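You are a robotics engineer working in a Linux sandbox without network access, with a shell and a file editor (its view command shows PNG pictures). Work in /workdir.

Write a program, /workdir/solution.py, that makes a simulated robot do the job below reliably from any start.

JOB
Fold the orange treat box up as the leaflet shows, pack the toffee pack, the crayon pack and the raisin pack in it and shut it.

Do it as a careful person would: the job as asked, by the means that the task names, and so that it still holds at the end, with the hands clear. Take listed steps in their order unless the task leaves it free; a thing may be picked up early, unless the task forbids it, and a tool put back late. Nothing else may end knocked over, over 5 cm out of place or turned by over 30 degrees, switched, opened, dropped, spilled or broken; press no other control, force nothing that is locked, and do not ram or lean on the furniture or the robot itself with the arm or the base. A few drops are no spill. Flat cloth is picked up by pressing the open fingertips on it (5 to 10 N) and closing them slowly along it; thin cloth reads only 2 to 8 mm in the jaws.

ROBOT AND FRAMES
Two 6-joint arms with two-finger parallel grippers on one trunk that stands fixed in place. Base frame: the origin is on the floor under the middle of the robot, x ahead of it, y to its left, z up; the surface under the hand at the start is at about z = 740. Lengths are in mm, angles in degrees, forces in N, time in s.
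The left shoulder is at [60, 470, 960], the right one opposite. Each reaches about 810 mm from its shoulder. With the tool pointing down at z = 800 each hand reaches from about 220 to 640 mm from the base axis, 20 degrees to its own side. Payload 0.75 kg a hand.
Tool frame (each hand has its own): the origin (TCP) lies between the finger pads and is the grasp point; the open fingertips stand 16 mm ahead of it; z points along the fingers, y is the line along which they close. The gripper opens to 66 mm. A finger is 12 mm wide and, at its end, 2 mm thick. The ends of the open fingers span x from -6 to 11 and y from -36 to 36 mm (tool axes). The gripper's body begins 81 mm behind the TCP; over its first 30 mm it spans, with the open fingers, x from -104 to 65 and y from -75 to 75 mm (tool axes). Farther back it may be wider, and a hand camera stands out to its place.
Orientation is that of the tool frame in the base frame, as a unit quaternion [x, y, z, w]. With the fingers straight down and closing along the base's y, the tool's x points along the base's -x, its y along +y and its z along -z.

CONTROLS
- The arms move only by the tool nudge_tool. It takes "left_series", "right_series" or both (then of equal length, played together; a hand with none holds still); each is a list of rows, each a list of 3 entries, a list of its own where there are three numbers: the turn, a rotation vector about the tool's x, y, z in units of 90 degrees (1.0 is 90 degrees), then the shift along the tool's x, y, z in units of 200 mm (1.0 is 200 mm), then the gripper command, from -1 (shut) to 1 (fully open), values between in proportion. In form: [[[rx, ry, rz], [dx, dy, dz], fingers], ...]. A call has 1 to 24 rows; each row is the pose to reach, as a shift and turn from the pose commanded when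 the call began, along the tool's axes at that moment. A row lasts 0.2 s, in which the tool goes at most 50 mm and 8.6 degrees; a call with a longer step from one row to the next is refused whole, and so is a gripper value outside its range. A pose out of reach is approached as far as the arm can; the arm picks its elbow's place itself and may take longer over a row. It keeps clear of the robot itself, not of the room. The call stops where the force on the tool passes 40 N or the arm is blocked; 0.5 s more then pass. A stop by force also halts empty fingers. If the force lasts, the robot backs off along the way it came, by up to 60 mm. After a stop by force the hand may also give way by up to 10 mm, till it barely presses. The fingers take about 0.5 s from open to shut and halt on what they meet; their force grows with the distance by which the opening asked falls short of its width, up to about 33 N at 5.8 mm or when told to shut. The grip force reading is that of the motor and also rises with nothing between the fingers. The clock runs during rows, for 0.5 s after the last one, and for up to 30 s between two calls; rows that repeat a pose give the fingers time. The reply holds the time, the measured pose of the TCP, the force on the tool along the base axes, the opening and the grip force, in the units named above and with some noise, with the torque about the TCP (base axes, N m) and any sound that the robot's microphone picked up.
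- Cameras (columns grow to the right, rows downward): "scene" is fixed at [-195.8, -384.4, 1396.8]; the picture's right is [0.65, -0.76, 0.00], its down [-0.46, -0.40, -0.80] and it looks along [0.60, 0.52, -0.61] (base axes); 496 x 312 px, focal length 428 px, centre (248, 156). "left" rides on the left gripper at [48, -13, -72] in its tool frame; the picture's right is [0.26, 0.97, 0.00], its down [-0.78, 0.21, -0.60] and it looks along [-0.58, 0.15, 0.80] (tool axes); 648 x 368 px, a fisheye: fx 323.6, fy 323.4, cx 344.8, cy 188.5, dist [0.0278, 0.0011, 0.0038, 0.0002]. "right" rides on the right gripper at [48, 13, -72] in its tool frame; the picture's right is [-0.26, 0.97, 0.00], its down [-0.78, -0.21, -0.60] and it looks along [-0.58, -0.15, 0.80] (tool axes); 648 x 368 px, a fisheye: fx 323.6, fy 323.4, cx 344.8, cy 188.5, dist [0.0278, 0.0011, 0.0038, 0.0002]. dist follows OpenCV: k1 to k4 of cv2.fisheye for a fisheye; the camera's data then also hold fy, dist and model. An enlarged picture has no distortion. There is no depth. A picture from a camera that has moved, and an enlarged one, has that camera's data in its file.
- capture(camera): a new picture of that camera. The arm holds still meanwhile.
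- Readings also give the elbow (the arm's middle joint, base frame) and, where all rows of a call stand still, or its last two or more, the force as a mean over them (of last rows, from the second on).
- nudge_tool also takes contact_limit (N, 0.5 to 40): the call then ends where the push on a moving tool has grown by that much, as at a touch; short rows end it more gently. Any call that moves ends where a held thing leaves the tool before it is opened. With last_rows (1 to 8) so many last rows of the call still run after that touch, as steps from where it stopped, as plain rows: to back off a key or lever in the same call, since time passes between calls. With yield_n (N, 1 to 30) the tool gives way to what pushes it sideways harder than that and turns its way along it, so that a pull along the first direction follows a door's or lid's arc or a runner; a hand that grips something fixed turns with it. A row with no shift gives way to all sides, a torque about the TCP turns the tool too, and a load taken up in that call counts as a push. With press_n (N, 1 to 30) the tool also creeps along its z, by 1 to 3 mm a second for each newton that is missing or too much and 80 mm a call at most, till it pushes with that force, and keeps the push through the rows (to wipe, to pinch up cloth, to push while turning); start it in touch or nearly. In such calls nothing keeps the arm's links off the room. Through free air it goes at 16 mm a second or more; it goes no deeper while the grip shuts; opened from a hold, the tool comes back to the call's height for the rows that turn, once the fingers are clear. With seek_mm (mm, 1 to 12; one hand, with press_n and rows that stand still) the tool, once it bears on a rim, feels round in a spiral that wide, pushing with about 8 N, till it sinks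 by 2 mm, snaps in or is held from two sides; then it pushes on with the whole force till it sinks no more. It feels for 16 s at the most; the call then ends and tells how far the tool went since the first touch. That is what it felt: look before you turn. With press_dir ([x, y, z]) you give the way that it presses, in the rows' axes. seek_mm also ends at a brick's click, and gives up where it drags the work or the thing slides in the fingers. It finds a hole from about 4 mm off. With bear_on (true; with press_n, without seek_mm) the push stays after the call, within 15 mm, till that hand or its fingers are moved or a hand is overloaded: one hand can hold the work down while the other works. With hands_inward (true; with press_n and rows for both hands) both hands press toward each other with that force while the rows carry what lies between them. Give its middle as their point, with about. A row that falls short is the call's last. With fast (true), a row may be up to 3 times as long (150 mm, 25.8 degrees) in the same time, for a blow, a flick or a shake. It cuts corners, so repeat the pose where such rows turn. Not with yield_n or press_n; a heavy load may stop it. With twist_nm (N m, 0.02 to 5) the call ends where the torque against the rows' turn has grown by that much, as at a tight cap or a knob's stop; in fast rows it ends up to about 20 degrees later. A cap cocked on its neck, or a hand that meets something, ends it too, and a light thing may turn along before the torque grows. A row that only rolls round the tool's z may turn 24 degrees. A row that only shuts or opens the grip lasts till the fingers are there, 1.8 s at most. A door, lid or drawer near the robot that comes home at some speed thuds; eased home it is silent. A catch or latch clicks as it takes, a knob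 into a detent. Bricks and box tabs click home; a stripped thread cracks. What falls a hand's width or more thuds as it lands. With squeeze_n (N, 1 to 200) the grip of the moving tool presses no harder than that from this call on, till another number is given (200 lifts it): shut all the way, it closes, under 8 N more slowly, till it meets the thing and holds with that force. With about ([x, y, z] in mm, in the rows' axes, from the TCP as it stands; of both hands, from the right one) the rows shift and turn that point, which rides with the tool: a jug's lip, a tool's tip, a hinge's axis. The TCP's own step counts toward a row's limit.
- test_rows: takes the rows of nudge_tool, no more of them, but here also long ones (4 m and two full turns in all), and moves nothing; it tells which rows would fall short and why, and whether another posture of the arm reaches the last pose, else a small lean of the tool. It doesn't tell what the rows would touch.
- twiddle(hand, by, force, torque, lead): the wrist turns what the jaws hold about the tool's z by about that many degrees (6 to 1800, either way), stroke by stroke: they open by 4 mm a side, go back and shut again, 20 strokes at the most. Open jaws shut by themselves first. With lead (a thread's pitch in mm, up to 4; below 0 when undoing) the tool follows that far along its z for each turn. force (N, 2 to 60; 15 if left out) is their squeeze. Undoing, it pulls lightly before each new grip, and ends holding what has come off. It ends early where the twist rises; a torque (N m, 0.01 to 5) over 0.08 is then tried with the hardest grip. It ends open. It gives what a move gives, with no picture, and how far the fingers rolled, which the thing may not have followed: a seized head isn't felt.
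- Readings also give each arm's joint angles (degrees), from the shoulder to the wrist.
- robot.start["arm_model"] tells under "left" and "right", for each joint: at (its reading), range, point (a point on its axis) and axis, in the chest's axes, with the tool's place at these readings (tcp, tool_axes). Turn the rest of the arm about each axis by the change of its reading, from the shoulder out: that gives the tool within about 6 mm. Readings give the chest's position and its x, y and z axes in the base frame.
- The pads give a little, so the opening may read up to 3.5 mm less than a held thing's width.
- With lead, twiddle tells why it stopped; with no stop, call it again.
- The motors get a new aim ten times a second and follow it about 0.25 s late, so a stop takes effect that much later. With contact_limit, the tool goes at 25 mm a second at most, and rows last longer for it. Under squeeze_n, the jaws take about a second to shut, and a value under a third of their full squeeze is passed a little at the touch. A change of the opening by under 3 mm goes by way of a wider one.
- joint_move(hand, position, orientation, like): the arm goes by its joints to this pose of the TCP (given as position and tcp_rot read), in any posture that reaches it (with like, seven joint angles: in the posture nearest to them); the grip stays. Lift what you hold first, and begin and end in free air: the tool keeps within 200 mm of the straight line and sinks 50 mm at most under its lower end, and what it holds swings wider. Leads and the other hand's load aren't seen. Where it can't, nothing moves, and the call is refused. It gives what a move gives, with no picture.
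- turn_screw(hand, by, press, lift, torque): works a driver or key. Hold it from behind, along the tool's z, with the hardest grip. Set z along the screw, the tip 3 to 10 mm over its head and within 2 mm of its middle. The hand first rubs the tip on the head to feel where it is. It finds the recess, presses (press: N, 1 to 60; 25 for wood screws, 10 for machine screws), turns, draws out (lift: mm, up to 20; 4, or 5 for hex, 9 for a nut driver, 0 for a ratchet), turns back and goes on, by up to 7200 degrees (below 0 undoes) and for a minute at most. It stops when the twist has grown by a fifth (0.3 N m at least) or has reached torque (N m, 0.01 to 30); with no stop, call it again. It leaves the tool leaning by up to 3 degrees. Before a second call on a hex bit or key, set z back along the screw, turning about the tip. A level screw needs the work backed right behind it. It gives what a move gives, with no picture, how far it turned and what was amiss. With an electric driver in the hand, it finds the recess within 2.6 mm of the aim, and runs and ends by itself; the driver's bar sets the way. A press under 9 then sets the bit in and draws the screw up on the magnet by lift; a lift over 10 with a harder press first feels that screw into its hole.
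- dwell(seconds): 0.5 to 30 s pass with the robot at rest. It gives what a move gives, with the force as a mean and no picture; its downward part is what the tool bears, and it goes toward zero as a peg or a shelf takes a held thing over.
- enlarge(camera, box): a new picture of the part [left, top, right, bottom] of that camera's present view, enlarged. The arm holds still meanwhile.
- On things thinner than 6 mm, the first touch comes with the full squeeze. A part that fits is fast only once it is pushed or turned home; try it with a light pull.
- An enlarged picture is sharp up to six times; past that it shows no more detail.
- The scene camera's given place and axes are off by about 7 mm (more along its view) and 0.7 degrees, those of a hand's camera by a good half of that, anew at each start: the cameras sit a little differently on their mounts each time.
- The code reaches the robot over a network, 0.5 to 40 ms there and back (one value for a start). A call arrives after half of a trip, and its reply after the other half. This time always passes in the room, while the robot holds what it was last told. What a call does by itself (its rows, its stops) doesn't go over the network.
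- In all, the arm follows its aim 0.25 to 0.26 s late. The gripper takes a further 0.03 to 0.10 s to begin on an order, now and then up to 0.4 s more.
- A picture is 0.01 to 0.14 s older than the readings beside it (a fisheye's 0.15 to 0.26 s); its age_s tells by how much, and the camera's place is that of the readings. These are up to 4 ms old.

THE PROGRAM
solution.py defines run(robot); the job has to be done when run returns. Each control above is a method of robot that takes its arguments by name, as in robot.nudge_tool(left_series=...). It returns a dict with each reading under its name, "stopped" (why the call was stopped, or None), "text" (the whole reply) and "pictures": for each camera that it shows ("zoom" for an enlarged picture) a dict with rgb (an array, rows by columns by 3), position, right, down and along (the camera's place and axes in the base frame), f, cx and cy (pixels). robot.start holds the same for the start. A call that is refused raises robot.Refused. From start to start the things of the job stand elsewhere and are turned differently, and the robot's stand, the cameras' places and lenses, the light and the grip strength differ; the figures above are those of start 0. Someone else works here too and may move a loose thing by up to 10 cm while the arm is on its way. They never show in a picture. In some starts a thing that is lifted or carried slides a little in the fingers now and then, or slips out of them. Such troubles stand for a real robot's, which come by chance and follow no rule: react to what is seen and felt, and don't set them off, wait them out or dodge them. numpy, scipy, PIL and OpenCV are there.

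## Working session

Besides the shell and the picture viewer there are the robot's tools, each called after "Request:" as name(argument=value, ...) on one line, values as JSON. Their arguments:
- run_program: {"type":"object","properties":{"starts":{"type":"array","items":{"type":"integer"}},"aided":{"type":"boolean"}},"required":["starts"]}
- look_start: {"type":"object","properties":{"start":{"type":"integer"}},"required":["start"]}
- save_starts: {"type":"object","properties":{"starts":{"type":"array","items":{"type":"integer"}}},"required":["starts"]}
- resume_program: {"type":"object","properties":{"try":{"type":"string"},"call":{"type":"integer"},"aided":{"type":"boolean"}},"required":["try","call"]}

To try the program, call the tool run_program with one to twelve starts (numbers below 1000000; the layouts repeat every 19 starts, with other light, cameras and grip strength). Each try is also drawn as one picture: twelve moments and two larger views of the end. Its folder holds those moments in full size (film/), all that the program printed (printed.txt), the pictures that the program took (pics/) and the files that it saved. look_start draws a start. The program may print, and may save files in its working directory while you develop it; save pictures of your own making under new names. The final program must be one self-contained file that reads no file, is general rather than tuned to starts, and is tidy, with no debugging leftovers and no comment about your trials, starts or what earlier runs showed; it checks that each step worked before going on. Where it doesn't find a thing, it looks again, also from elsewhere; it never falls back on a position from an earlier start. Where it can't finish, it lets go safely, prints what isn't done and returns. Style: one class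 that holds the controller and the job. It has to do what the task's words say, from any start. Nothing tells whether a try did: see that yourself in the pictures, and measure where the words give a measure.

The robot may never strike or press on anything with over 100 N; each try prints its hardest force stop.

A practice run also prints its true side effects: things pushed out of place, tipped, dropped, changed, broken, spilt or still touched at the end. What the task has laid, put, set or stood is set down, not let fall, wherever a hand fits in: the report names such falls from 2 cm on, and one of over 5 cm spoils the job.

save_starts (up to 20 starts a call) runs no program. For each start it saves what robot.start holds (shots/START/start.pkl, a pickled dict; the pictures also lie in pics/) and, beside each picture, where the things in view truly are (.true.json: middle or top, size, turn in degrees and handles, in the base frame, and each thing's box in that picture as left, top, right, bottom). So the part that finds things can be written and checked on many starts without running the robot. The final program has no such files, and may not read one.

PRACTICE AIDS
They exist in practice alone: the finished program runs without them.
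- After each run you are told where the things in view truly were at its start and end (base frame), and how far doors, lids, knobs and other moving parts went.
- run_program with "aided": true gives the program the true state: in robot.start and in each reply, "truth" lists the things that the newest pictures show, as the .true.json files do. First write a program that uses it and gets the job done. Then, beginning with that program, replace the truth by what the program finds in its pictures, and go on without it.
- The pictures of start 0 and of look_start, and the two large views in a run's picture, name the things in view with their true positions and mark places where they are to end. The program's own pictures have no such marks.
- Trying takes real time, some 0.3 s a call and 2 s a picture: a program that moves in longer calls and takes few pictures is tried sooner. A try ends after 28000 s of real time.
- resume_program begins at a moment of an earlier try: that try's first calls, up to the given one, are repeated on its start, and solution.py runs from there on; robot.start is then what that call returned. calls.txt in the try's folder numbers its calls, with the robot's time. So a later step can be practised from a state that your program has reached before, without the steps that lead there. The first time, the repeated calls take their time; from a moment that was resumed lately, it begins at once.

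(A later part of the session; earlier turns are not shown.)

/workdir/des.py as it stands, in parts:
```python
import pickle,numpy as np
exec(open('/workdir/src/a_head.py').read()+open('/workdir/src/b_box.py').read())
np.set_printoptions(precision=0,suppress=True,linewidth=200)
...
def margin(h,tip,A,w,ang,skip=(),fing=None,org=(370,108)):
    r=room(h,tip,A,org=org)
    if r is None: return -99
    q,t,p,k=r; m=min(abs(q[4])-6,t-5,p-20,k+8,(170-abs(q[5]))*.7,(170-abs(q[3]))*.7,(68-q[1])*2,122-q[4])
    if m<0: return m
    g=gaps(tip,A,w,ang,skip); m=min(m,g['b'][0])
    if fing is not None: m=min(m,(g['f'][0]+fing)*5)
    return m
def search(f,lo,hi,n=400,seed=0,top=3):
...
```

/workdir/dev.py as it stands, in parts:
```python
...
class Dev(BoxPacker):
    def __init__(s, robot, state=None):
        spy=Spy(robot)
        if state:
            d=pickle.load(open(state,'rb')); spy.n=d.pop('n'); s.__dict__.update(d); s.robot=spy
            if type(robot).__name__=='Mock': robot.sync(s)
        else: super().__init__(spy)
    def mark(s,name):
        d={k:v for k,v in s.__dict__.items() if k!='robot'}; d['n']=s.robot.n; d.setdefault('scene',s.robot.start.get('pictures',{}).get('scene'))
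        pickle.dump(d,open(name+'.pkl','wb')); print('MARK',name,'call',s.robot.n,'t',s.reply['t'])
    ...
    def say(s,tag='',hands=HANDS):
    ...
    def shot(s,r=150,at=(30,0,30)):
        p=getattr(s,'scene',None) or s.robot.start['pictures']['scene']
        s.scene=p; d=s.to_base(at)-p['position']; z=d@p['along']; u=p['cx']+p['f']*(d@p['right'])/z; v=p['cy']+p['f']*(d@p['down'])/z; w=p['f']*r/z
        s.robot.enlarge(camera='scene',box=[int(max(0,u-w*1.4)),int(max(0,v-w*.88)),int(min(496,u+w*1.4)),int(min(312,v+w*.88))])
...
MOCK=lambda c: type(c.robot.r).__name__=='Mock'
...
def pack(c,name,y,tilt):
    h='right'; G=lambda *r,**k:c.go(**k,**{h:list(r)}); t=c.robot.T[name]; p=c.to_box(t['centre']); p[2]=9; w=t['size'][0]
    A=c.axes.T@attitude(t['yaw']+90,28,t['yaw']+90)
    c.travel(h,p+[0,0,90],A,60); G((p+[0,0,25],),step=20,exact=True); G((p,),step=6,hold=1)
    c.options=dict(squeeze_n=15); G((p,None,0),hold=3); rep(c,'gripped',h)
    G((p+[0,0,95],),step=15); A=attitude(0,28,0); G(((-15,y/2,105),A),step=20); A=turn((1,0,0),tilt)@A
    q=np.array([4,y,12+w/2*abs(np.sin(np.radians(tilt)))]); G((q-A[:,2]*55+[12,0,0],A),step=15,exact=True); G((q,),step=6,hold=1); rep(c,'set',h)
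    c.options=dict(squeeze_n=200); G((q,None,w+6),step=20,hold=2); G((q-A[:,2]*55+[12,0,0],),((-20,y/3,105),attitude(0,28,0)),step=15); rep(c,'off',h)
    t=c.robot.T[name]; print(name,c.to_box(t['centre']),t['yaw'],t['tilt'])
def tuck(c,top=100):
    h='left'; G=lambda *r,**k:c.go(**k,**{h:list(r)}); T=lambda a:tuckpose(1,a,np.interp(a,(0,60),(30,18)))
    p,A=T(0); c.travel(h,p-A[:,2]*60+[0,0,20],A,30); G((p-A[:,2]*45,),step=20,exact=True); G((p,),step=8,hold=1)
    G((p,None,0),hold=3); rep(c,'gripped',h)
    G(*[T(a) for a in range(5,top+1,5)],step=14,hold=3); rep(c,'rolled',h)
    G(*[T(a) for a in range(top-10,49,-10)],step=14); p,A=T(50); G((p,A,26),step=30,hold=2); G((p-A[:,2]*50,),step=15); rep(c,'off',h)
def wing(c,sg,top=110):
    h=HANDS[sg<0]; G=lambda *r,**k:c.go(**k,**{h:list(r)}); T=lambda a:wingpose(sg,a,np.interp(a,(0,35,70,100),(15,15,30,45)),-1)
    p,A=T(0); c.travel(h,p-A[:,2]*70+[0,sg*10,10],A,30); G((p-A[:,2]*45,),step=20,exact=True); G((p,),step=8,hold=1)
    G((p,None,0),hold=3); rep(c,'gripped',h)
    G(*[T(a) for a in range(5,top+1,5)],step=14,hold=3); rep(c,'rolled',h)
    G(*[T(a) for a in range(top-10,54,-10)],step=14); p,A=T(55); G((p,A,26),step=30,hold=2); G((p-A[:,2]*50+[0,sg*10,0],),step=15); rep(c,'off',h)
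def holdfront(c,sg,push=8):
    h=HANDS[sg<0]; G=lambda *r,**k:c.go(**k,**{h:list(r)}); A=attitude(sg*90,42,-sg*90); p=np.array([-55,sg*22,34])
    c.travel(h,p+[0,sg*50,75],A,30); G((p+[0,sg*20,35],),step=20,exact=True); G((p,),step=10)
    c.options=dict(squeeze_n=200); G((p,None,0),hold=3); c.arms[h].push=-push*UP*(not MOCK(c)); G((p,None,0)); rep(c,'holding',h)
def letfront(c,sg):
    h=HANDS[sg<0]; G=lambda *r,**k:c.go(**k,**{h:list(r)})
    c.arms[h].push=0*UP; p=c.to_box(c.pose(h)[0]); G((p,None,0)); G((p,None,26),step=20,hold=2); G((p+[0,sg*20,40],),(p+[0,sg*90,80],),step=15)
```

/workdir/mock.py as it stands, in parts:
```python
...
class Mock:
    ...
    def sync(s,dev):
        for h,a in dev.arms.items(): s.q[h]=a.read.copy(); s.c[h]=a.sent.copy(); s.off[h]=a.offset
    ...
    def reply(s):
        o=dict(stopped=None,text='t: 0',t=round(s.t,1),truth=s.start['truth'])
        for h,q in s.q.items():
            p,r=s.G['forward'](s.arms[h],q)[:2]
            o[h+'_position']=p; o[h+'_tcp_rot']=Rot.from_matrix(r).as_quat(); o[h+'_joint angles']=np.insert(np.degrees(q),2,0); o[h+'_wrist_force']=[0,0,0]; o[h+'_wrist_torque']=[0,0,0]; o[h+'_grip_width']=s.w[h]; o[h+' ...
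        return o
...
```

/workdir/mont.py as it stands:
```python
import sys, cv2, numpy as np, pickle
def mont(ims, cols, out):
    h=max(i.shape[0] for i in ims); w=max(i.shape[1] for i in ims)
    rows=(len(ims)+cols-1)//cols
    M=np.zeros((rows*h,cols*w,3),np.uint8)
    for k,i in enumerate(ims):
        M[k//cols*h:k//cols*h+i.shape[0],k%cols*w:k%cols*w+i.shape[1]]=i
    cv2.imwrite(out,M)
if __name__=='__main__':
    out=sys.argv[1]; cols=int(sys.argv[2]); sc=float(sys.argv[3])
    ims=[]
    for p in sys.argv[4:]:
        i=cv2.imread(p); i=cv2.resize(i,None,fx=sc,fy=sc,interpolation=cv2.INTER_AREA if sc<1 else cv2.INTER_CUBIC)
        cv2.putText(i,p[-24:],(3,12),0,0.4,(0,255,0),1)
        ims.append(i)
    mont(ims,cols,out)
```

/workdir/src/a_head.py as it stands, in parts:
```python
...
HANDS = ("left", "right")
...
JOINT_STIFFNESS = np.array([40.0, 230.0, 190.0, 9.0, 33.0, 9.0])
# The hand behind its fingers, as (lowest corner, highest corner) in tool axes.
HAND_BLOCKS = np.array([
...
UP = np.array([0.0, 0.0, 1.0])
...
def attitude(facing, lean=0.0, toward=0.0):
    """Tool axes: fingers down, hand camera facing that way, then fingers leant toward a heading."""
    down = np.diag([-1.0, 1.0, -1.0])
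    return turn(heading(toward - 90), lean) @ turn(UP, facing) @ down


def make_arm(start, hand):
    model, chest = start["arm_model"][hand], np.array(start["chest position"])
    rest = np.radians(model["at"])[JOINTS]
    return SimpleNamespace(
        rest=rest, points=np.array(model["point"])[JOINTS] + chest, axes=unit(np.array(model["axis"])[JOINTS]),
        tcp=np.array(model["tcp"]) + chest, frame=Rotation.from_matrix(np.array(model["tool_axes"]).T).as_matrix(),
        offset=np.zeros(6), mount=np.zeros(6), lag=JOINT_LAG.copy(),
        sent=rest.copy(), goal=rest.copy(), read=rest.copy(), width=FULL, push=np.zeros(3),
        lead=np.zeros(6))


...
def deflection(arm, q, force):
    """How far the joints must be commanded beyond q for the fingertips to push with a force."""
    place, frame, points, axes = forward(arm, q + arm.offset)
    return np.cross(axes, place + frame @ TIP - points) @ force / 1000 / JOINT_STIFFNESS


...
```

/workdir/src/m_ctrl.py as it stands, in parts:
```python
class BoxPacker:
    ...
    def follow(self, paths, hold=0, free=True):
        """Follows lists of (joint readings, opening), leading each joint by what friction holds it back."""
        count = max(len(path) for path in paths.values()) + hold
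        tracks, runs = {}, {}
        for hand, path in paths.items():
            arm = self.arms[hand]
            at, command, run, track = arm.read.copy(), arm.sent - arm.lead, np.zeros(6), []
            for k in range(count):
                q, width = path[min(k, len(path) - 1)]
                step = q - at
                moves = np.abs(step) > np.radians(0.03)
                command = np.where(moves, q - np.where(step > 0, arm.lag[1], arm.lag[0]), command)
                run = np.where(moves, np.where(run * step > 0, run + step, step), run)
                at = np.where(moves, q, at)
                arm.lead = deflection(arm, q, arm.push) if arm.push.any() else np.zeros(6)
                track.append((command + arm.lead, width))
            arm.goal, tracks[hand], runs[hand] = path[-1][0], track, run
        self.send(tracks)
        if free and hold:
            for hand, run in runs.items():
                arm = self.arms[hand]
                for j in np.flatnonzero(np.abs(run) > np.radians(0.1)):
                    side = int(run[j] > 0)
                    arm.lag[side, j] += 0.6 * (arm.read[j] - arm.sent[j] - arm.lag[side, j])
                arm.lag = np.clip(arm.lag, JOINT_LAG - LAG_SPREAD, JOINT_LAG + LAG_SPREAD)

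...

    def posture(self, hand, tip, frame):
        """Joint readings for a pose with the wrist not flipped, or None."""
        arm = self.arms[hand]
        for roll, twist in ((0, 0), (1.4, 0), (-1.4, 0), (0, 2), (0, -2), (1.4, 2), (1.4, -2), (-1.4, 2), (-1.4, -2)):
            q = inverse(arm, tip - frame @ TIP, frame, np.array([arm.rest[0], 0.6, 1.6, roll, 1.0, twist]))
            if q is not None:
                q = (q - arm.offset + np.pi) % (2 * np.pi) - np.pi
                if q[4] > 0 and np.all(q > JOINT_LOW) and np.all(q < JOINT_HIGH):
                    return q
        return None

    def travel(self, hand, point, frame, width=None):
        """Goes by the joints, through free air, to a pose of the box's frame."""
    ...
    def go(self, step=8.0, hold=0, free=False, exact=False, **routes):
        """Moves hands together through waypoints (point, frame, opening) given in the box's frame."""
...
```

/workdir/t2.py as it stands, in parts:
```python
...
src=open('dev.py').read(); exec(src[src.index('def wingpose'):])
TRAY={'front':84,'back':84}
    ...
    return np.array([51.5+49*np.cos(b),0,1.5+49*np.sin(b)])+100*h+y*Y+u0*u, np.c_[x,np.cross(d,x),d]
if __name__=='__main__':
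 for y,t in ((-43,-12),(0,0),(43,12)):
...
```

Request:
resume_program(try="053_start5", call=178, aided=true)

```text
start 5: the program crashed; ended at 451 s after 75 calls; force stops 0; side effects: treat box front is still touched; treat box flap is still touched; picture: runs/054_start5/film.png
truly, at the start (base frame, mm): orange treat box middle [399.0, 89.0, 741.0], turned -88.0 degrees; toffee pack middle [337.0, -168.0, 749.0], turned -99.0 degrees; orange treat box inside top [403.0, 89.0, 743.0], turned -88.0 degrees; crayon pack middle [540.0, -110.0, 748.0], turned -93.0 degrees; raisin pack middle [519.0, -186.0, 749.0], turned -90.0 degrees; orange treat box back wall middle [475.0, 91.0, 741.0], turned to -0.0 degrees (shut 90.0, open 0.0); orange treat box front wall middle [323.0, 86.0, 741.0], turned to 0.0 degrees (shut 90.0, open 0.0); orange treat box left outer wall middle [395.0, 197.0, 741.0], turned to -0.0 degrees (shut 90.0, open 0.0); orange treat box left back ear middle [470.0, 193.0, 741.0], turned to 0.0 degrees (shut 90.0, open 0.0); orange treat box left front ear middle [321.0, 188.0, 741.0], turned to -0.0 degrees (shut 90.0, open 0.0); orange treat box left wall top middle [394.0, 224.0, 741.0], turned to -0.0 degrees (shut 90.0, open 0.0); orange treat box right outer wall middle [403.0, -19.0, 741.0], turned to -0.0 degrees (shut 90.0, open 0.0); orange treat box left inner wall middle [393.0, 251.0, 741.0], turned to 0.0 degrees (shut 90.0, open 0.0); orange treat box right back ear middle [477.0, -11.0, 741.0], turned to 0.0 degrees (shut 90.0, open 0.0); orange treat box right front ear middle [328.0, -16.0, 741.0], turned to -0.0 degrees (shut 90.0, open 0.0); orange treat box lid middle [549.0, 94.0, 741.0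], turned to -0.0 degrees (shut 90.0, open 0.0)
truly, at the end (base frame, mm): orange treat box middle [433.0, -14.0, 742.0], turned -64.0 degrees; toffee pack middle [417.0, 25.0, 752.0], turned -62.0 degrees; orange treat box inside top [437.0, -12.0, 743.0], turned -64.0 degrees; crayon pack middle [402.0, 1.0, 785.0], turned -73.0 degrees; raisin pack middle [416.0, -28.0, 752.0], turned -64.0 degrees; orange treat box front wall middle [386.0, -37.0, 766.0], turned to 87.0 degrees (shut 90.0, open 0.0); orange treat box right front ear middle [441.0, -99.0, 766.0], turned to 89.4 degrees (shut 90.0, open 0.0); orange treat box tuck flap middle [496.0, 17.0, 910.0], turned to -0.2 degrees (shut 90.0, open 0.0); orange treat box right inner wall middle [466.0, -82.0, 767.0], turned to 93.7 degrees (shut 90.0, open 0.0); orange treat box right wall top middle [468.0, -86.0, 791.0], turned to 85.4 degrees (shut 90.0, open 0.0); orange treat box right outer wall middle [470.0, -89.0, 766.0], turned to 89.4 degrees (shut 90.0, open 0.0); orange treat box left lid wing middle [450.0, 94.0, 841.0], turned to 0.3 degrees (shut 90.0, open 0.0); orange treat box right back ear middle [497.0, -72.0, 767.0], turned to 89.3 degrees (shut 90.0, open 0.0); orange treat box lid middle [489.0, 14.0, 840.0], turned to 0.1 degrees (shut 90.0, open 0.0); orange treat box back wall middle [482.0, 10.0, 766.0], turned to 83.7 degrees (shut 90.0, open 0.0); orange treat box left front ear middle [371.0, 45.0, 766.0], turned to 89.4 degrees (shut 90.0, open 0.0)
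truly, parts that move: orange treat box back wall turns from 90 (shut) to 0 (open) degrees: -0 at the start, -0 to 83.7 on the way, 83.7 at the end; orange treat box front wall turns from 90 (shut) to 0 (open) degrees: 0 at the start, 0 to 87 on the way, 87 at the end; orange treat box left outer wall turns from 90 (shut) to 0 (open) degrees: -0 at the start, -0 to 90.6 on the way, 89.5 at the end; orange treat box left back ear turns from 90 (shut) to 0 (open) degrees: 0 at the start, 0 to 90.6 on the way, 89.4 at the end; orange treat box left front ear turns from 90 (shut) to 0 (open) degrees: -0 at the start, -0 to 90.3 on the way, 89.4 at the end; orange treat box left wall top turns from 90 (shut) to 0 (open) degrees: -0 at the start, -0 to 90.6 on the way, 80 at the end; orange treat box right outer wall turns from 90 (shut) to 0 (open) degrees: -0 at the start, -0 to 90.3 on the way, 89.4 at the end; orange treat box left inner wall turns from 90 (shut) to 0 (open) degrees: 0 at the start, 0 to 109.1 on the way, 99 at the end
[-20.5  15.5 100.3] e[-0.5  1.5 -4.7] box[4. 5. 1.] 1 t0 F=84 B=84 lfe=89 rfe=89 lo=89 lt=80 li=99 rt=87
toffee pack [ 5. 44. 12.] -90.0 0
213 gripped F[-2 -1  4] w33.0 R[ 146.3 -222.6    6.2] e[-2.8  0.1 -2.8] box[ 38. -26.   1.] 14 t0 rfe=89 rbe=89 lo=89 lt=80 ro=89 rt=87 ri=92 B~84 F~84 LID~83
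220 set F[-5  0 16] w33.0 R[  4.2 -37.6  28.4] e[ 0.2  5.4 12. ] box[ 31. -34.   1.] 12 t0 F=84 B=84 lfe=89 rfe=89 lbe=89 lo=89 lt=80 li=99 ro=89 rt=87 ri=92
222 off F[ 2  7 -1] w40.0 R[-21.4 -14.3 104.2] e[-1.4  0.  -0.8] box[ 29. -33.   1.] 12 t0 F=83 B=84 lfe=89 lbe=89 lo=89 lt=80 li=99 rt=87
raisin pack [  6.3 -41.1  12. ] -76.0 0
228 gripped F[ 0 -1  3] w29.8 R[ 115.3 -139.8    9.2] e[0.1 1.7 0.2] box[ 46. -15.   1.] 18 t0 F=84 B=84 rfe=89 rbe=89 ro=89 rt=86 ri=93
235 set F[-3 -5 16] w29.4 R[13.7  8.  40.5] e[ 9.7  8.  28.5] box[ 48. -13.   1.] 17 t0 F=83 B=84 lfe=89 rfe=89 lbe=89 lo=89 lt=80 li=99 rt=85 ri=94
237 off F[ 2  1 -2] w35.5 R[-19.8  -1.  104.5] e[ 0.2 -1.  -0.5] box[ 35. -18.   1.] 12 t0 F=83 lfe=89 rfe=89 lbe=89 lo=89 lt=80 li=99 rt=85 B~84
crayon pack [ 1.  -0.2 46. ] -78.0 29
MARK packed call 237 t 425.9
246 holding F[ 2  6 19] w2.6 R[-55.6 -25.1  35.9] e[-0.6 -3.1  1.9] box[-3. -4.  2.] 1 t1 F=87 B=84 lfe=89 rfe=89 rbe=89 lo=90 lt=80 li=99 ro=89 rt=85 ri=94
253 gripped F[-4  4  2] w1.9 L[ 69.4  52.8 170.6] e[ 0.1  0.8 -1. ] box[-0. -1.  2.] 0 t0 F=87 B=84 lfe=89 rfe=89 rbe=89 ro=89 rt=85 ri=94
Traceback (most recent call last):
  File "solution.py", line 763, in run
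    holdfront(c,-1); tb(); tuck(c); tb(); c.mark('tuck')
                           ~~~~^^^
  File "solution.py", line 740, in tuck
    G(*[T(a) for a in range(5,top+1,5)],step=14,hold=3); rep(c,'rolled',h)
    ~^^^^^^^^^^^^^^^^^^^^^^^^^^^^^^^^^^^^^^^^^^^^^^^^^^
  File "solution.py", line 737, in <lambda>
    h='left'; G=lambda *r,**k:c.go(**k,**{h:list(r)}); T=lambda a:tuckpose(1,a,np.interp(a,(0,60),(30,18)))
                              ~~~~^^^^^^^^^^^^^^^^^^^
  File "solution.py", line 366, in go
    paths[hand] = self.plan(hand, poses, step)
                  ~~~~~~~~~^^^^^^^^^^^^^^^^^^^
  File "solution.py", line 308, in plan
    raise GiveUp("the %s hand cannot reach %s" % (hand, np.round(to_tip)))
<run_path>.GiveUp: the left hand cannot reach [451.  54. 896.]
```

```bash
cd /workdir && head -14 runs/054_start5/printed.txt; ls runs/054_start5/film runs/054_start5/pics; rm -f v/a.png; python3 mont.py v/a.png 3 0.85 runs/054_start5/film/*.png
```

```text
187 holding F[-1  3  2] w8.6 L[-0.2 79.6 28.8] e[-0.2 -0.4  0.8] box[-0. -1.  2.] 0 t0 F=84 B=84 lfe=89 lbe=89 lo=90 lt=80 li=100 rt=87 ri=92
188 moved F[-2  5  4] w8.6 L[ 1.5 80.1 28.4] e[1.5 0.1 0.4] box[1. 0. 1.] 0 t0 F=84 B=84 lfe=90 lbe=90 lo=90 lt=81 li=100 rt=87
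MARK moved call 192 t 355.2
197 gripped F[ 0  2 -2] w37.1 R[ -24.3 -196.2   11.7] e[0.7 0.8 2.7] box[0. 0. 1.] 0 t0 rfe=89 rbe=89 lo=89 lt=80 ro=89 rt=87 ri=92 B~84 F~84 LID~84
204 set F[-3 -5  7] w35.2 R[ 4.2 44.3 18.5] e[0.2 2.3 1.9] box[4. 5. 1.] 1 t0 F=84 B=84 lfe=89 lbe=89 lo=89 lt=80 li=99 rt=87 ri=92
206 off F[-2 -5  1] w42.2 R[-20.5  15.5 100.3] e[-0.5  1.5 -4.7] box[4. 5. 1.] 1 t0 F=84 B=84 lfe=89 rfe=89 lo=89 lt=80 li=99 rt=87
toffee pack [ 5. 44. 12.] -90.0 0
213 gripped F[-2 -1  4] w33.0 R[ 146.3 -222.6    6.2] e[-2.8  0.1 -2.8] box[ 38. -26.   1.] 14 t0 rfe=89 rbe=89 lo=89 lt=80 ro=89 rt=87 ri=92 B~84 F~84 LID~83
220 set F[-5  0 16] w33.0 R[  4.2 -37.6  28.4] e[ 0.2  5.4 12. ] box[ 31. -34.   1.] 12 t0 F=84 B=84 lfe=89 rfe=89 lbe=89 lo=89 lt=80 li=99 ro=89 rt=87 ri=92
222 off F[ 2  7 -1] w40.0 R[-21.4 -14.3 104.2] e[-1.4  0.  -0.8] box[ 29. -33.   1.] 12 t0 F=83 B=84 lfe=89 lbe=89 lo=89 lt=80 li=99 rt=87
raisin pack [  6.3 -41.1  12. ] -76.0 0
228 gripped F[ 0 -1  3] w29.8 R[ 115.3 -139.8    9.2] e[0.1 1.7 0.2] box[ 46. -15.   1.] 18 t0 F=84 B=84 rfe=89 rbe=89 ro=89 rt=86 ri=93
235 set F[-3 -5 16] w29.4 R[13.7  8.  40.5] e[ 9.7  8.  28.5] box[ 48. -13.   1.] 17 t0 F=83 B=84 lfe=89 rfe=89 lbe=89 lo=89 lt=80 li=99 rt=85 ri=94
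237 off F[ 2  1 -2] w35.5 R[-19.8  -1.  104.5] e[ 0.2 -1.  -0.5] box[ 35. -18.   1.] 12 t0 F=83 lfe=89 rfe=89 lbe=89 lo=89 lt=80 li=99 rt=85 B~84
runs/054_start5/film:
00_313s.png
01_330s.png
02_330s.png
03_347s.png
04_366s.png
05_366s.png
06_387s.png
07_387s.png
08_408s.png
09_431s.png
10_431s.png
11_451s.png

runs/054_start5/pics:
284_zoom.json
284_zoom.png
```

View /workdir/runs/054_start5/film.png

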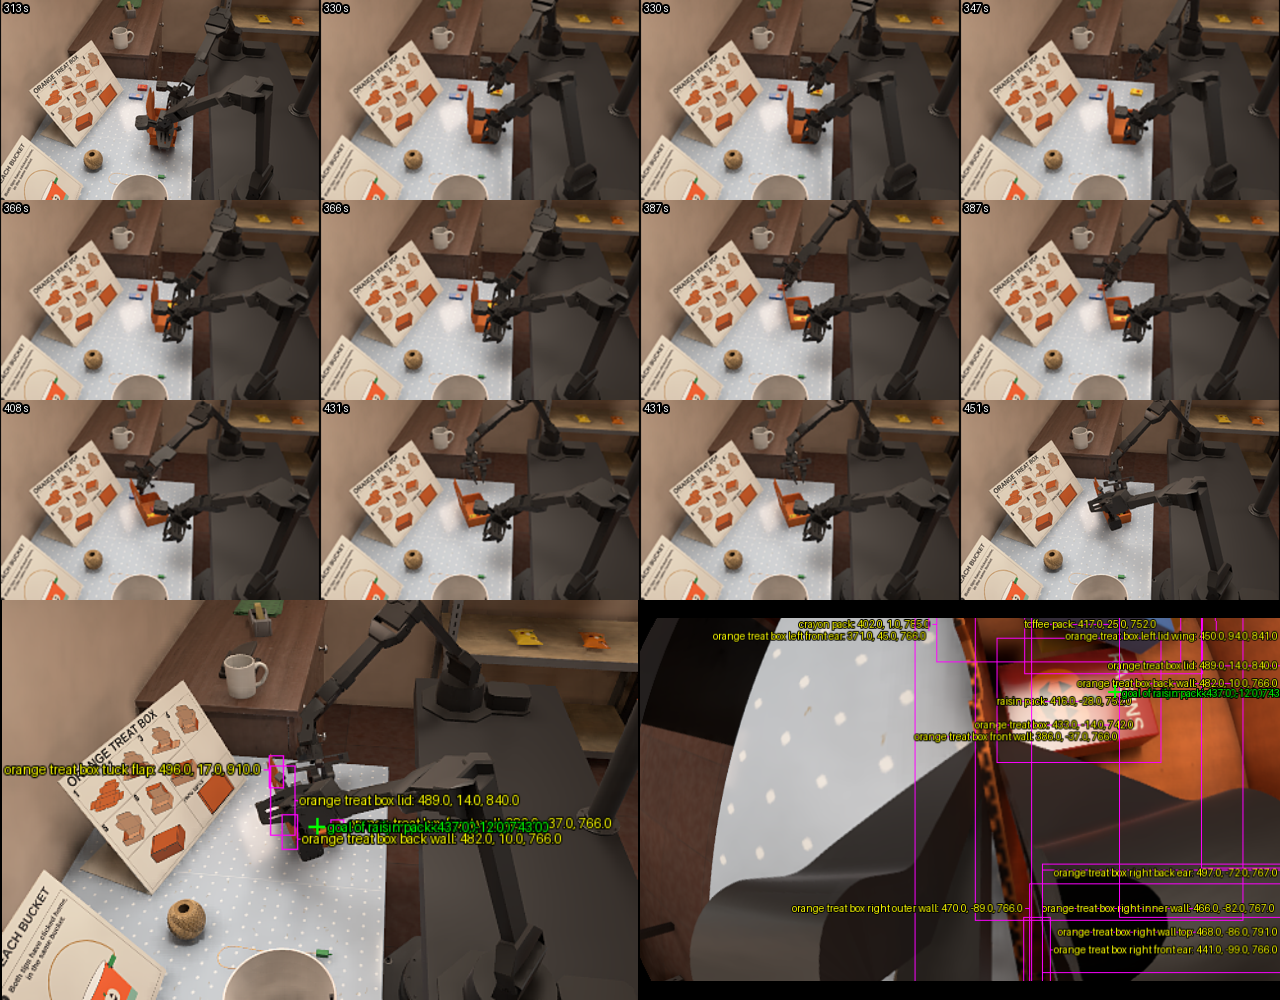

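```bash
cd /workdir && python3 - <<'E'
s=open('dev.py').read()
s=s.replace("    c.travel(h,p+[0,0,90],A,60); G((p+[0,0,25],)","    c.travel(h,(-20,-215,110),attitude(0,28,0),60); c.travel(h,(p[0],min(p[1],-215),100),A,60); G((p+[0,0,45],),(p+[0,0,25],)")
s=s.replace("G((p+[0,0,95],),step=15); A=attitude(0,28,0); G(((-15,y/2,105),A),step=20)","G((p+[0,0,30],),((p[0],min(p[1],-215),90),),step=15); A=attitude(0,28,0); G(((-20,-200,105),A),((-15,y/2,105),A),step=20)")
open('dev.py','w').write(s)
E
cat > ex/e31.py <<'E'
def run(robot):
    c=Dev(robot,state='/workdir/runs/054_start5/moved.pkl'); tb=(lambda:None) if MOCK(c) else c.true_box
    pack(c,'toffee pack',42,15); tb()
    pack(c,'raisin pack',-43,-15); tb()
    pack(c,'crayon pack',0,0); tb(); c.mark('packed'); c.shot(110,(0,0,50))
    holdfront(c,-1); tb(); tuck(c); tb(); c.mark('tuck')
    wing(c,1,120); c.go(step=30,left=[((20,190,150),)]); tb(); c.mark('lwing')
    letfront(c,-1); holdfront(c,1); tb(); wing(c,-1,120); c.go(step=30,right=[((20,-190,150),)]); letfront(c,1); c.mark('wings'); c.shot(110,(0,0,50))
E
./b ex/e31.py && python3 mock.py 5 | grep -v "^[0-9]"; grep -n "^192\|^193\|^19[0-9]" runs/054_start5/calls.txt | head -5; head -3 runs/054_start5/calls.txt
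```

```text
toffee pack [ -25. -197.    9.] -99.0 0
raisin pack [ 157. -215.    9.] -90.0 0
crayon pack [ 178. -139.    8.] -93.0 0
MARK packed call 230 t 66.2
MARK tuck call 247 t 97.6
   GAP call 61 [137 135 133 131 129 127 123 120 117 113 110 105  99  81  73  65  56  47  39  32  30  32  25  16]
   GAP call 62 [16 16 16]
MARK lwing call 259 t 122.2
   GAP call 81 [137 135 133 131 129 127 124 121 118 114 111 106 100  81  74  65  57  48  39  32  30  32  26  19]
   GAP call 82 [19 19 19]
MARK wings call 282 t 165.9
mock ok t=166 calls=89 pics=2
left [ 24.   2.  74. -55.  26. -79.] [ 66.  41. 130. 132.  75. 108.]
right [ 37.  11.  52. -52.  25. -50.] [ 70.  56. 121.  84.  86. 116.]
190:190 351.5 s nudge_tool
191:191 353.9 s nudge_tool
192:192 355.2 s nudge_tool
193:193 356.1 s nudge_tool
194:194 357.7 s nudge_tool
1 2.4 s nudge_tool
2 3.3 s nudge_tool
3 4.3 s nudge_tool
```

Request:
resume_program(try="054_start5", call=192, aided=true)

```text
start 5: the program ran to its end; ended at 546 s after 110 calls; force stops 0; side effects: none; picture: runs/055_start5/film.png
truly, at the start (base frame, mm): orange treat box middle [399.0, 89.0, 741.0], turned -88.0 degrees; toffee pack middle [337.0, -168.0, 749.0], turned -99.0 degrees; orange treat box inside top [403.0, 89.0, 743.0], turned -88.0 degrees; crayon pack middle [540.0, -110.0, 748.0], turned -93.0 degrees; raisin pack middle [519.0, -186.0, 749.0], turned -90.0 degrees; orange treat box back wall middle [475.0, 91.0, 741.0], turned to -0.0 degrees (shut 90.0, open 0.0); orange treat box front wall middle [323.0, 86.0, 741.0], turned to 0.0 degrees (shut 90.0, open 0.0); orange treat box left outer wall middle [395.0, 197.0, 741.0], turned to -0.0 degrees (shut 90.0, open 0.0); orange treat box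 left back ear middle [470.0, 193.0, 741.0], turned to 0.0 degrees (shut 90.0, open 0.0); orange treat box left front ear middle [321.0, 188.0, 741.0], turned to -0.0 degrees (shut 90.0, open 0.0); orange treat box left wall top middle [394.0, 224.0, 741.0], turned to -0.0 degrees (shut 90.0, open 0.0); orange treat box right outer wall middle [403.0, -19.0, 741.0], turned to -0.0 degrees (shut 90.0, open 0.0); orange treat box left inner wall middle [393.0, 251.0, 741.0], turned to 0.0 degrees (shut 90.0, open 0.0); orange treat box right back ear middle [477.0, -11.0, 741.0], turned to 0.0 degrees (shut 90.0, open 0.0); orange treat box right front ear middle [328.0, -16.0, 741.0], turned to -0.0 degrees (shut 90.0, open 0.0); orange treat box lid middle [549.0, 94.0, 741.0], turned to -0.0 degrees (shut 90.0, open 0.0)
truly, at the end (base frame, mm): orange treat box middle [364.0, 34.0, 741.0], turned -84.0 degrees; toffee pack middle [362.0, 72.0, 752.0], turned -85.0 degrees; orange treat box inside top [368.0, 34.0, 743.0], turned -84.0 degrees; crayon pack middle [370.0, 26.0, 751.0], turned -83.0 degrees; raisin pack middle [377.0, -19.0, 752.0], turned -83.0 degrees; orange treat box left wall top middle [357.0, 114.0, 791.0], turned to 80.0 degrees (shut 90.0, open 0.0); orange treat box left lid wing middle [403.0, 119.0, 843.0], turned to 59.9 degrees (shut 90.0, open 0.0); orange treat box left front ear middle [327.0, 111.0, 765.0], turned to 89.4 degrees (shut 90.0, open 0.0); orange treat box left outer wall middle [356.0, 117.0, 766.0], turned to 89.5 degrees (shut 90.0, open 0.0); orange treat box left inner wall middle [357.0, 110.0, 768.0], turned to 99.0 degrees (shut 90.0, open 0.0); orange treat box right lid wing middle [419.0, -42.0, 843.0],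 turned to 59.0 degrees (shut 90.0, open 0.0); orange treat box left back ear middle [388.0, 117.0, 767.0], turned to 89.4 degrees (shut 90.0, open 0.0); orange treat box right wall top middle [372.0, -46.0, 791.0], turned to 86.8 degrees (shut 90.0, open 0.0); orange treat box front wall middle [313.0, 29.0, 766.0], turned to 88.9 degrees (shut 90.0, open 0.0); orange treat box tuck flap middle [420.0, 39.0, 907.0], turned to 38.3 degrees (shut 90.0, open 0.0); orange treat box lid middle [426.0, 40.0, 840.0], turned to -0.5 degrees (shut 90.0, open 0.0)
truly, parts that move: orange treat box back wall turns from 90 (shut) to 0 (open) degrees: -0 at the start, -0 to 84.4 on the way, 84.4 at the end; orange treat box front wall turns from 90 (shut) to 0 (open) degrees: 0 at the start, 0 to 88.9 on the way, 88.9 at the end; orange treat box left outer wall turns from 90 (shut) to 0 (open) degrees: -0 at the start, -0 to 89.9 on the way, 89.5 at the end; orange treat box left back ear turns from 90 (shut) to 0 (open) degrees: 0 at the start, 0 to 89.5 on the way, 89.4 at the end; orange treat box left front ear turns from 90 (shut) to 0 (open) degrees: -0 at the start, -0 to 89.5 on the way, 89.4 at the end; orange treat box left wall top turns from 90 (shut) to 0 (open) degrees: -0 at the start, -0 to 80.7 on the way, 80 at the end; orange treat box right outer wall turns from 90 (shut) to 0 (open) degrees: -0 at the start, -0 to 89.4 on the way, 89.4 at the end; orange treat box left inner wall turns from 90 (shut) to 0 (open) degrees: 0 at the start, 0 to 99.9 on the way, 99 at the end
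9] box[1. 1. 1.] -0 t0 F=84 B=84 rfe=89 rbe=89 lt=80 li=99 ro=89 rt=87 ri=92
223 off F[ 2  6 -1] w40.0 R[-19.6 -15.2 105.4] e[ 0.4 -0.9  0.4] box[1. 1. 1.] -0 t0 F=84 B=84 rfe=89 rbe=89 lt=80 ro=89 rt=87 ri=92
raisin pack [  6.6 -45.4  12. ] -87.0 0
231 gripped F[ 2  1 -1] w36.5 R[ 164.5 -149.    10.3] e[-0.8  1.9  1.3] box[0. 0. 1.] -0 t0 B=84 rbe=89 lo=89 lt=80 ro=89 rt=87 ri=92 LID~84
238 set F[-4 -6  4] w29.1 R[ 5.2  2.1 18.5] e[1.2 2.1 6.5] box[2. 2. 1.] -0 t0 F=84 B=84 lfe=89 rfe=89 rbe=89 lo=89 lt=80 li=99 ro=89 rt=87 ri=92
240 off F[ 0  2 -2] w36.2 R[-19.3   0.9 106.7] e[0.7 0.9 1.7] box[-1.  5.  1.] 2 t0 F=84 B=84 rfe=89 lt=80 li=99 ro=89 rt=87 ri=92
crayon pack [ 3.8 -3.2 11. ] -84.0 0
MARK packed call 240 t 432.3
250 holding F[ 2  6 14] w2.6 R[-54.  -23.2  33.7] e[ 1.  -1.2 -0.3] box[-1.  1.  2.] 0 t0 F=88 B=84 lfe=89 rfe=89 rbe=89 lt=80 li=99 ro=89 rt=87 ri=92
255 gripped F[0 1 0] w1.9 L[ 69.4  51.9 169.4] e[ 0.1 -0.1 -2.1] box[-1. -1.  2.] 0 t0 F=88 B=84 lfe=89 rfe=89 rbe=89 ro=89 rt=87 ri=92
256 rolled F[-3  8  5] w1.9 L[ 44.4  51.3 148.7] e[-0.8 -0.7  0.5] box[-0. -1.  1.] 0 t0 F=88 B=84 TK=98 rfe=89 rbe=89 lt=80 ro=89 rt=87 ri=92
259 off F[ 3 -2 -2] w25.9 L[ 39.7  97.7 180.3] e[-0.2 -1.3  2.5] box[-1. -1.  1.] 0 t0 F=88 B=84 TK=48 lfe=89 rfe=89 rbe=89 li=99 ro=89 rt=87 ri=92 LID~84
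MARK tuck call 259 t 467.6
267 gripped F[1 0 7] w1.9 L[ 62.2  99.9 111.5] e[-0.9  0.9 -0.4] box[0. 0. 1.] 0 t0 F=88 TK=48 rfe=89 lbe=89 rbe=89 lt=80 ro=89 rt=87 ri=92 B~84
269 rolled F[-4  6  0] w1.9 L[ 38.9  56.9 114. ] e[-0.9 -1.7 -0.3] box[ 2. -1.  2.] -1 t0 F=88 LID=5 TK=36 rfe=89 lbe=89 rbe=89 lt=80 ro=89 rt=87 ri=92 lw=120 B~84
272 off F[ 3 -4 -1] w25.9 L[ 29.9 109.2 162.4] e[0.3 0.2 0.9] box[-1.  1.  1.] 1 t0 F=88 B=84 TK=38 lfe=89 rfe=89 rbe=89 li=99 ro=89 rt=87 ri=92 lw=60 LID~83
MARK lwing call 273 t 495.5
284 holding F[-1 -2 13] w2.6 L[-54.3  22.2  34.6] e[0.7 0.2 0.6] box[-0. -3.  1.] -0 t0 F=88 B=84 lfe=89 rfe=89 lbe=89 lo=90 lt=80 li=99 ro=89 rt=87 lw=60 LID~83
292 gripped F[1 0 7] w1.9 R[ 63.5 -99.2 113. ] e[ 0.4 -0.2  1.1] box[0. 0. 1.] -0 t0 F=88 TK=38 lfe=89 lbe=89 rbe=89 lo=90 lt=80 li=99 rt=87 B~84
294 rolled F[-2 -7 -1] w1.9 R[ 37.7 -56.8 115. ] e[-2.1  1.7  0.7] box[1. 1. 2.] -0 t0 F=88 LID=4 TK=36 lfe=89 lbe=89 rbe=89 lo=90 lt=80 li=99 rt=87 rw=120 B~84
297 off F[2 4 0] w25.9 R[  28.1 -108.8  162.8] e[-1.5  0.2  1.3] box[-0. -1.  1.] -2 t0 F=89 B=84 TK=38 lfe=89 rfe=89 lbe=89 lo=90 lt=80 li=99 lw=60 rw=59 LID~84
MARK wings call 301 t 546.1
```

```bash
cd /workdir
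python3 - <<'E'
s=open('src/m_ctrl.py').read()
s=s.replace("arm.lead = deflection(arm, q, arm.push) if arm.push.any() else np.zeros(6)","arm.lead = arm.extra + (deflection(arm, q, arm.push) if arm.push.any() else 0)")
s=s.replace("    def posture(self",'''    def insist(self, hands, tries=2):
        """Leans harder on what holds the hands back from where they are aimed."""
        for _ in range(tries):
            for hand in hands:
                arm = self.arms[hand]
                arm.extra = np.clip(arm.extra + (arm.goal - arm.read) * SOFT_JOINTS, -0.09, 0.09)
            self.follow({hand: [(self.arms[hand].goal, self.arms[hand].width)] for hand in hands}, hold=1, free=False)

    def posture(self''')
open('src/m_ctrl.py','w').write(s)
s=open('src/a_head.py').read()
s=s.replace("lead=np.zeros(6))","lead=np.zeros(6), extra=np.zeros(6))").replace("# The hand behind","SOFT_JOINTS = np.array([1.0, 0.0, 0.0, 1.0, 1.0, 1.0])\n# The hand behind")
open('src/a_head.py','w').write(s)
s=open('dev.py').read()
s=s.replace("            if type(robot).__name__=='Mock': robot.sync(s)","            for a in s.arms.values(): a.__dict__.setdefault('extra',np.zeros(6))\n            if type(robot).__name__=='Mock': robot.sync(s)")
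s+='''
def lidframe(phi,back=84):
    p=np.radians(phi); b=np.radians(back)
    return np.array([51.5+49*np.cos(b),0,1.5+49*np.sin(b)]),np.array([-np.sin(p),0,np.cos(p)]),np.array([-np.cos(p),0,-np.sin(p)])
def wingtip(sg,th,phi,off=0,l=66,u0=30):
    H,h,n=lidframe(phi); t=np.radians(th); Y=np.array([0,sg,0.]); o=Y*np.sin(t)-n*np.cos(t)
    return H+72*Y+l*h+u0*(Y*np.cos(t)+n*np.sin(t))+o*(3+5*abs(o[0])+off)
def both(c,t): c.say(t+' F%s%s'%(np.round(c.reply['left_wrist_force']).astype(int),np.round(c.reply['right_wrist_force']).astype(int)))
def swing(c):
    S={'left':1,'right':-1}
    for h,sg in S.items(): c.travel(h,wingtip(sg,60,-6,50)+[0,0,20],attitude(0,45,-sg*90),0)
    def GO(L,**k): c.go(**{h:[(wingtip(sg,*a),) for a in L] for h,sg in S.items()},**k)
    def push(f,phi,d=0):
        H,hh,n=lidframe(phi)
        for h,sg in S.items(): c.arms[h].push=c.axes@(np.array([0,-sg*f,0])+d*(n-hh*.7))*(not MOCK(c))
    GO([(60,-6,12)],step=15,exact=True)
    push(1,0); GO([(60,-6,0)],step=5); push(2.5,0); GO([(75,-6)],step=5); push(4,0); GO([(95,-6)],step=5,hold=1); both(c,'in')
    c.insist(HANDS); both(c,'insisted')
    for lo,hi in ((0,10),(15,25),(30,40),(45,55)):
        push(4,hi,1.5); GO([(95,p) for p in range(lo,hi+1,5)],step=5,hold=1); both(c,'phi %d'%hi); c.insist(HANDS,1); both(c,'  ins')
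    for h in S: c.arms[h].push=0*UP; c.arms[h].extra=np.zeros(6)
    GO([(90,55,15)],step=10); GO([(90,50,50)],step=15,hold=1); both(c,'off')
'''
open('dev.py','w').write(s)
E
cat > ex/e32.py <<'E'
def run(robot):
    c=Dev(robot,state='/workdir/runs/055_start5/wings.pkl'); tb=(lambda:None) if MOCK(c) else c.true_box
    tb(); swing(c); c.mark('swung'); c.shot(110,(0,0,50))
E
./b ex/e32.py && python3 mock.py 5 | grep -v "^[0-9]"; tail -3 runs/055_start5/calls.txt
```

```text
MARK swung call 322 t 27.5
mock ok t=27 calls=21 pics=1
left [ 25.  10. 113.  58.  30. -44.] [ 41.  25. 132.  87.  43.  59.]
right [ 29.  15.  91.   8.  38. -26.] [ 41.  34. 110.  73.  53.   1.]
300 543.7 s nudge_tool
301 546.1 s nudge_tool
302 546.1 s enlarge
```

Request:
resume_program(try="055_start5", call=301, aided=true)

```text
start 5: the program ran to its end; ended at 574 s after 21 calls; force stops 0; side effects: none; picture: runs/056_start5/film.png
truly, at the start (base frame, mm): orange treat box middle [399.0, 89.0, 741.0], turned -88.0 degrees; toffee pack middle [337.0, -168.0, 749.0], turned -99.0 degrees; orange treat box inside top [403.0, 89.0, 743.0], turned -88.0 degrees; crayon pack middle [540.0, -110.0, 748.0], turned -93.0 degrees; raisin pack middle [519.0, -186.0, 749.0], turned -90.0 degrees; orange treat box back wall middle [475.0, 91.0, 741.0], turned to -0.0 degrees (shut 90.0, open 0.0); orange treat box front wall middle [323.0, 86.0, 741.0], turned to 0.0 degrees (shut 90.0, open 0.0); orange treat box left outer wall middle [395.0, 197.0, 741.0], turned to -0.0 degrees (shut 90.0, open 0.0); orange treat box left back ear middle [470.0, 193.0, 741.0], turned to 0.0 degrees (shut 90.0, open 0.0); orange treat box left front ear middle [321.0, 188.0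, 741.0], turned to -0.0 degrees (shut 90.0, open 0.0); orange treat box left wall top middle [394.0, 224.0, 741.0], turned to -0.0 degrees (shut 90.0, open 0.0); orange treat box right outer wall middle [403.0, -19.0, 741.0], turned to -0.0 degrees (shut 90.0, open 0.0); orange treat box left inner wall middle [393.0, 251.0, 741.0], turned to 0.0 degrees (shut 90.0, open 0.0); orange treat box right back ear middle [477.0, -11.0, 741.0], turned to 0.0 degrees (shut 90.0, open 0.0); orange treat box right front ear middle [328.0, -16.0, 741.0], turned to -0.0 degrees (shut 90.0, open 0.0); orange treat box lid middle [549.0, 94.0, 741.0], turned to -0.0 degrees (shut 90.0, open 0.0)
truly, at the end (base frame, mm): orange treat box middle [371.0, 16.0, 741.0], turned -74.0 degrees; toffee pack middle [361.0, 52.0, 752.0], turned -74.0 degrees; orange treat box inside top [375.0, 17.0, 743.0], turned -74.0 degrees; crayon pack middle [378.0, 8.0, 751.0], turned -73.0 degrees; raisin pack middle [392.0, -35.0, 752.0], turned -74.0 degrees; orange treat box right wall top middle [392.0, -61.0, 791.0], turned to 86.8 degrees (shut 90.0, open 0.0); orange treat box right front ear middle [364.0, -69.0, 765.0], turned to 89.4 degrees (shut 90.0, open 0.0); orange treat box right outer wall middle [393.0, -65.0, 766.0], turned to 89.4 degrees (shut 90.0, open 0.0); orange treat box right inner wall middle [391.0, -58.0, 767.0], turned to 92.3 degrees (shut 90.0, open 0.0); orange treat box left wall top middle [349.0, 93.0, 791.0], turned to 80.1 degrees (shut 90.0, open 0.0); orange treat box left lid wing middle [392.0, 105.0, 842.0], turned to 63.7 degrees (shut 90.0, open 0.0); orange treat box right lid wing middle [435.0, -49.0, 842.0], turned to 65.0 degrees (shut 90.0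, open 0.0); orange treat box left outer wall middle [348.0, 96.0, 766.0], turned to 89.5 degrees (shut 90.0, open 0.0); orange treat box right back ear middle [423.0, -53.0, 767.0], turned to 89.4 degrees (shut 90.0, open 0.0); orange treat box left back ear middle [380.0, 102.0, 767.0], turned to 89.4 degrees (shut 90.0, open 0.0); orange treat box left inner wall middle [350.0, 89.0, 768.0], turned to 99.0 degrees (shut 90.0, open 0.0)
truly, parts that move: orange treat box back wall turns from 90 (shut) to 0 (open) degrees: -0 at the start, -0 to 84.4 on the way, 84.4 at the end; orange treat box front wall turns from 90 (shut) to 0 (open) degrees: 0 at the start, 0 to 88.9 on the way, 88.9 at the end; orange treat box left outer wall turns from 90 (shut) to 0 (open) degrees: -0 at the start, -0 to 89.5 on the way, 89.5 at the end; orange treat box left back ear turns from 90 (shut) to 0 (open) degrees: 0 at the start, 0 to 89.4 on the way, 89.4 at the end; orange treat box left front ear turns from 90 (shut) to 0 (open) degrees: -0 at the start, -0 to 89.4 on the way, 89.4 at the end; orange treat box left wall top turns from 90 (shut) to 0 (open) degrees: -0 at the start, -0 to 80.1 on the way, 80.1 at the end; orange treat box right outer wall turns from 90 (shut) to 0 (open) degrees: -0 at the start, -0 to 89.4 on the way, 89.4 at the end; orange treat box left inner wall turns from 90 (shut) to 0 (open) degrees: 0 at the start, 0 to 99 on the way, 99 at the end
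309 in F[-3  5  0][-2 -4  2] L[ 24.4  62.2 123.6] e[ -9.1 -10.6   4.6] R[ 20.7 -54.5 126.1] e[-12.8  18.3   7. ] box[ -3. -11.   2.] 5 t0 TK=38 lbe=89 rbe=89 lo=90 lt=80 li=99 rt=87 ri=92 lw=102 rw=118 B~84
311 insisted F[0 0 2][1 1 2] L[ 33.8  71.5 120.9] e[ 0.3 -1.3  1.9] R[ 32.5 -73.  120.7] e[-1.  -0.2  1.7] box[  7. -12.   1.] 8 t0 TK=38 lbe=89 rbe=89 lt=80 li=99 ro=89 rt=87 ri=92 lw=81 rw=92 B~84
312 phi 10 F[ 4 -2 -1][ 4  3 -1] L[  8.1  69.5 110.4] e[-7.3 -3.3  0.5] R[  8.5 -71.1 109. ] e[-6.9  1.7 -1. ] box[  4. -19.   1.] 10 t0 TK=38 lbe=89 lo=90 lt=80 li=99 ro=89 rt=87 ri=92 lw=75 rw=65 B~84
313   ins F[1 0 2][1 1 2] L[ 15.4  72.2 110.3] e[-0.  -0.6  0.3] R[ 15.2 -73.7 110.3] e[-0.2 -0.9  0.3] box[  5. -19.   1.] 10 t0 TK=38 lbe=89 rbe=89 lt=80 li=99 ro=89 rt=87 ri=92 lw=70 rw=65 B~84
314 phi 25 F[1 0 1][0 0 1] L[ 5.2 73.4 98.8] e[3.8 0.6 1.5] R[  4.1 -74.3  97.1] e[ 2.8 -1.5 -0.2] box[  5. -19.   1.] 10 t0 rfe=89 lbe=89 rbe=89 lo=90 lt=80 li=99 ro=89 rt=87 ri=92 lw=64 rw=65 B~84 F~89 LID~86
315   ins F[ 2 -1  1][-4 -3  1] L[ 0.7 72.3 96.7] e[-0.7 -0.5 -0.6] R[ -0.3 -72.6  97.3] e[-1.7  0.2  0.1] box[  5. -19.   1.] 10 t0 rfe=89 lbe=89 rbe=89 lo=90 lt=80 li=99 ro=89 rt=87 ri=92 lw=64 rw=65 B~84 F~89 LID~86
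316 phi 40 F[2 0 2][1 0 2] L[-5.9 72.6 82. ] e[ 3.  -0.1  0.6] R[ -7.6 -75.4  81.8] e[ 1.3 -2.7  0.4] box[  5. -19.   1.] 10 t0 lfe=89 rfe=89 lbe=89 lo=90 lt=80 li=99 ro=89 rt=87 ri=92 lw=64 rw=65 B~84 F~89 LID~86
317   ins F[1 0 1][-3 -2  1] L[-8.9 72.1 81. ] e[ 0.  -0.6 -0.4] R[-10.2 -72.9  82.4] e[-1.3 -0.2  1. ] box[  5. -19.   1.] 10 t0 lfe=89 rfe=89 lbe=89 lo=90 lt=80 li=99 ro=89 rt=87 ri=92 lw=64 rw=65 B~84 F~89 LID~86
318 phi 55 F[1 0 1][1 1 2] L[-12.   72.9  63.9] e[2.7 0.3 0.5] R[-13.1 -74.9  64.1] e[ 1.7 -2.3  0.8] box[  5. -19.   1.] 10 t0 lfe=89 rfe=89 lbe=89 lo=90 lt=80 li=99 ro=89 rt=87 ri=92 lw=64 rw=65 B~84 F~89 LID~86
319   ins F[-1  0  1][-3 -2  1] L[-17.   72.8  63.9] e[-2.2  0.1  0.5] R[-13.5 -72.7  63.6] e[ 1.2 -0.1  0.2] box[  5. -19.   1.] 10 t0 lfe=89 rfe=89 lbe=89 lo=90 lt=80 li=99 ro=89 rt=87 ri=92 lw=64 rw=65 B~84 F~89 LID~86
321 off F[ 2 -3 -3][ 4  2 -3] L[-14.1 123.8  72.7] e[-0.9 -1.2  3. ] R[ -13.4 -124.3   73.2] e[-0.1  0.7  3.5] box[  5. -19.   1.] 10 t0 rfe=89 lbe=89 rbe=89 lo=90 lt=80 li=99 ro=89 rt=87 ri=92 lw=64 rw=65 B~84 F~89 LID~86
MARK swung call 321 t 574.0
```

```bash
cd /workdir
cat > t3.py <<'E'
from t2 import *
exec(src[src.index('def lidframe'):src.index('def both')])
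def wt(sg,th,A,phi=-6,l=58,u0=30,off=0):
    H,h,n=lidframe(phi); t=np.radians(th); Y=np.array([0,sg,0.]); o=Y*np.sin(t)-n*np.cos(t)
    return H+72*Y+l*h+u0*(Y*np.cos(t)+n*np.sin(t))+o*(1.5+5.5*abs(o@A[:,0])+2*abs(o@A[:,1])+off)
if __name__=='__main__':
  for h,sg in (('left',1),('right',-1)):
    def f(x):
        for th in (170,0,90,130):
            s=np.clip((th-40)/130,0,1); A=attitude(x[0]+s*x[1],x[2]+s*x[3],-sg*(x[4]+s*x[5]))
            yield margin(h,wt(sg,th,A),A,0,{**TRAY,'tuck':48,h+' wing':th},fing=5 if th>0 else 7,org=(360,30))
    print(h)
    for lo,hi in ((-60,60),(120,240)): search(f,(lo,-40,20,-10,70,-60),(hi,40,70,30,110,10),n=120,top=1)
E
time python3 t3.py
```

```text
left
   [  9.  14.  61.   6. 101. -28.] 27
   [145.  40.  66.   5. 109. -28.] 27
right
   [-11.  -8.  68.  -6.  99. -24.] 27
   [218. -24.  61.  -4. 108. -29.] 25
real	0m11.467s
user	0m11.425s
sys	0m0.098s
```

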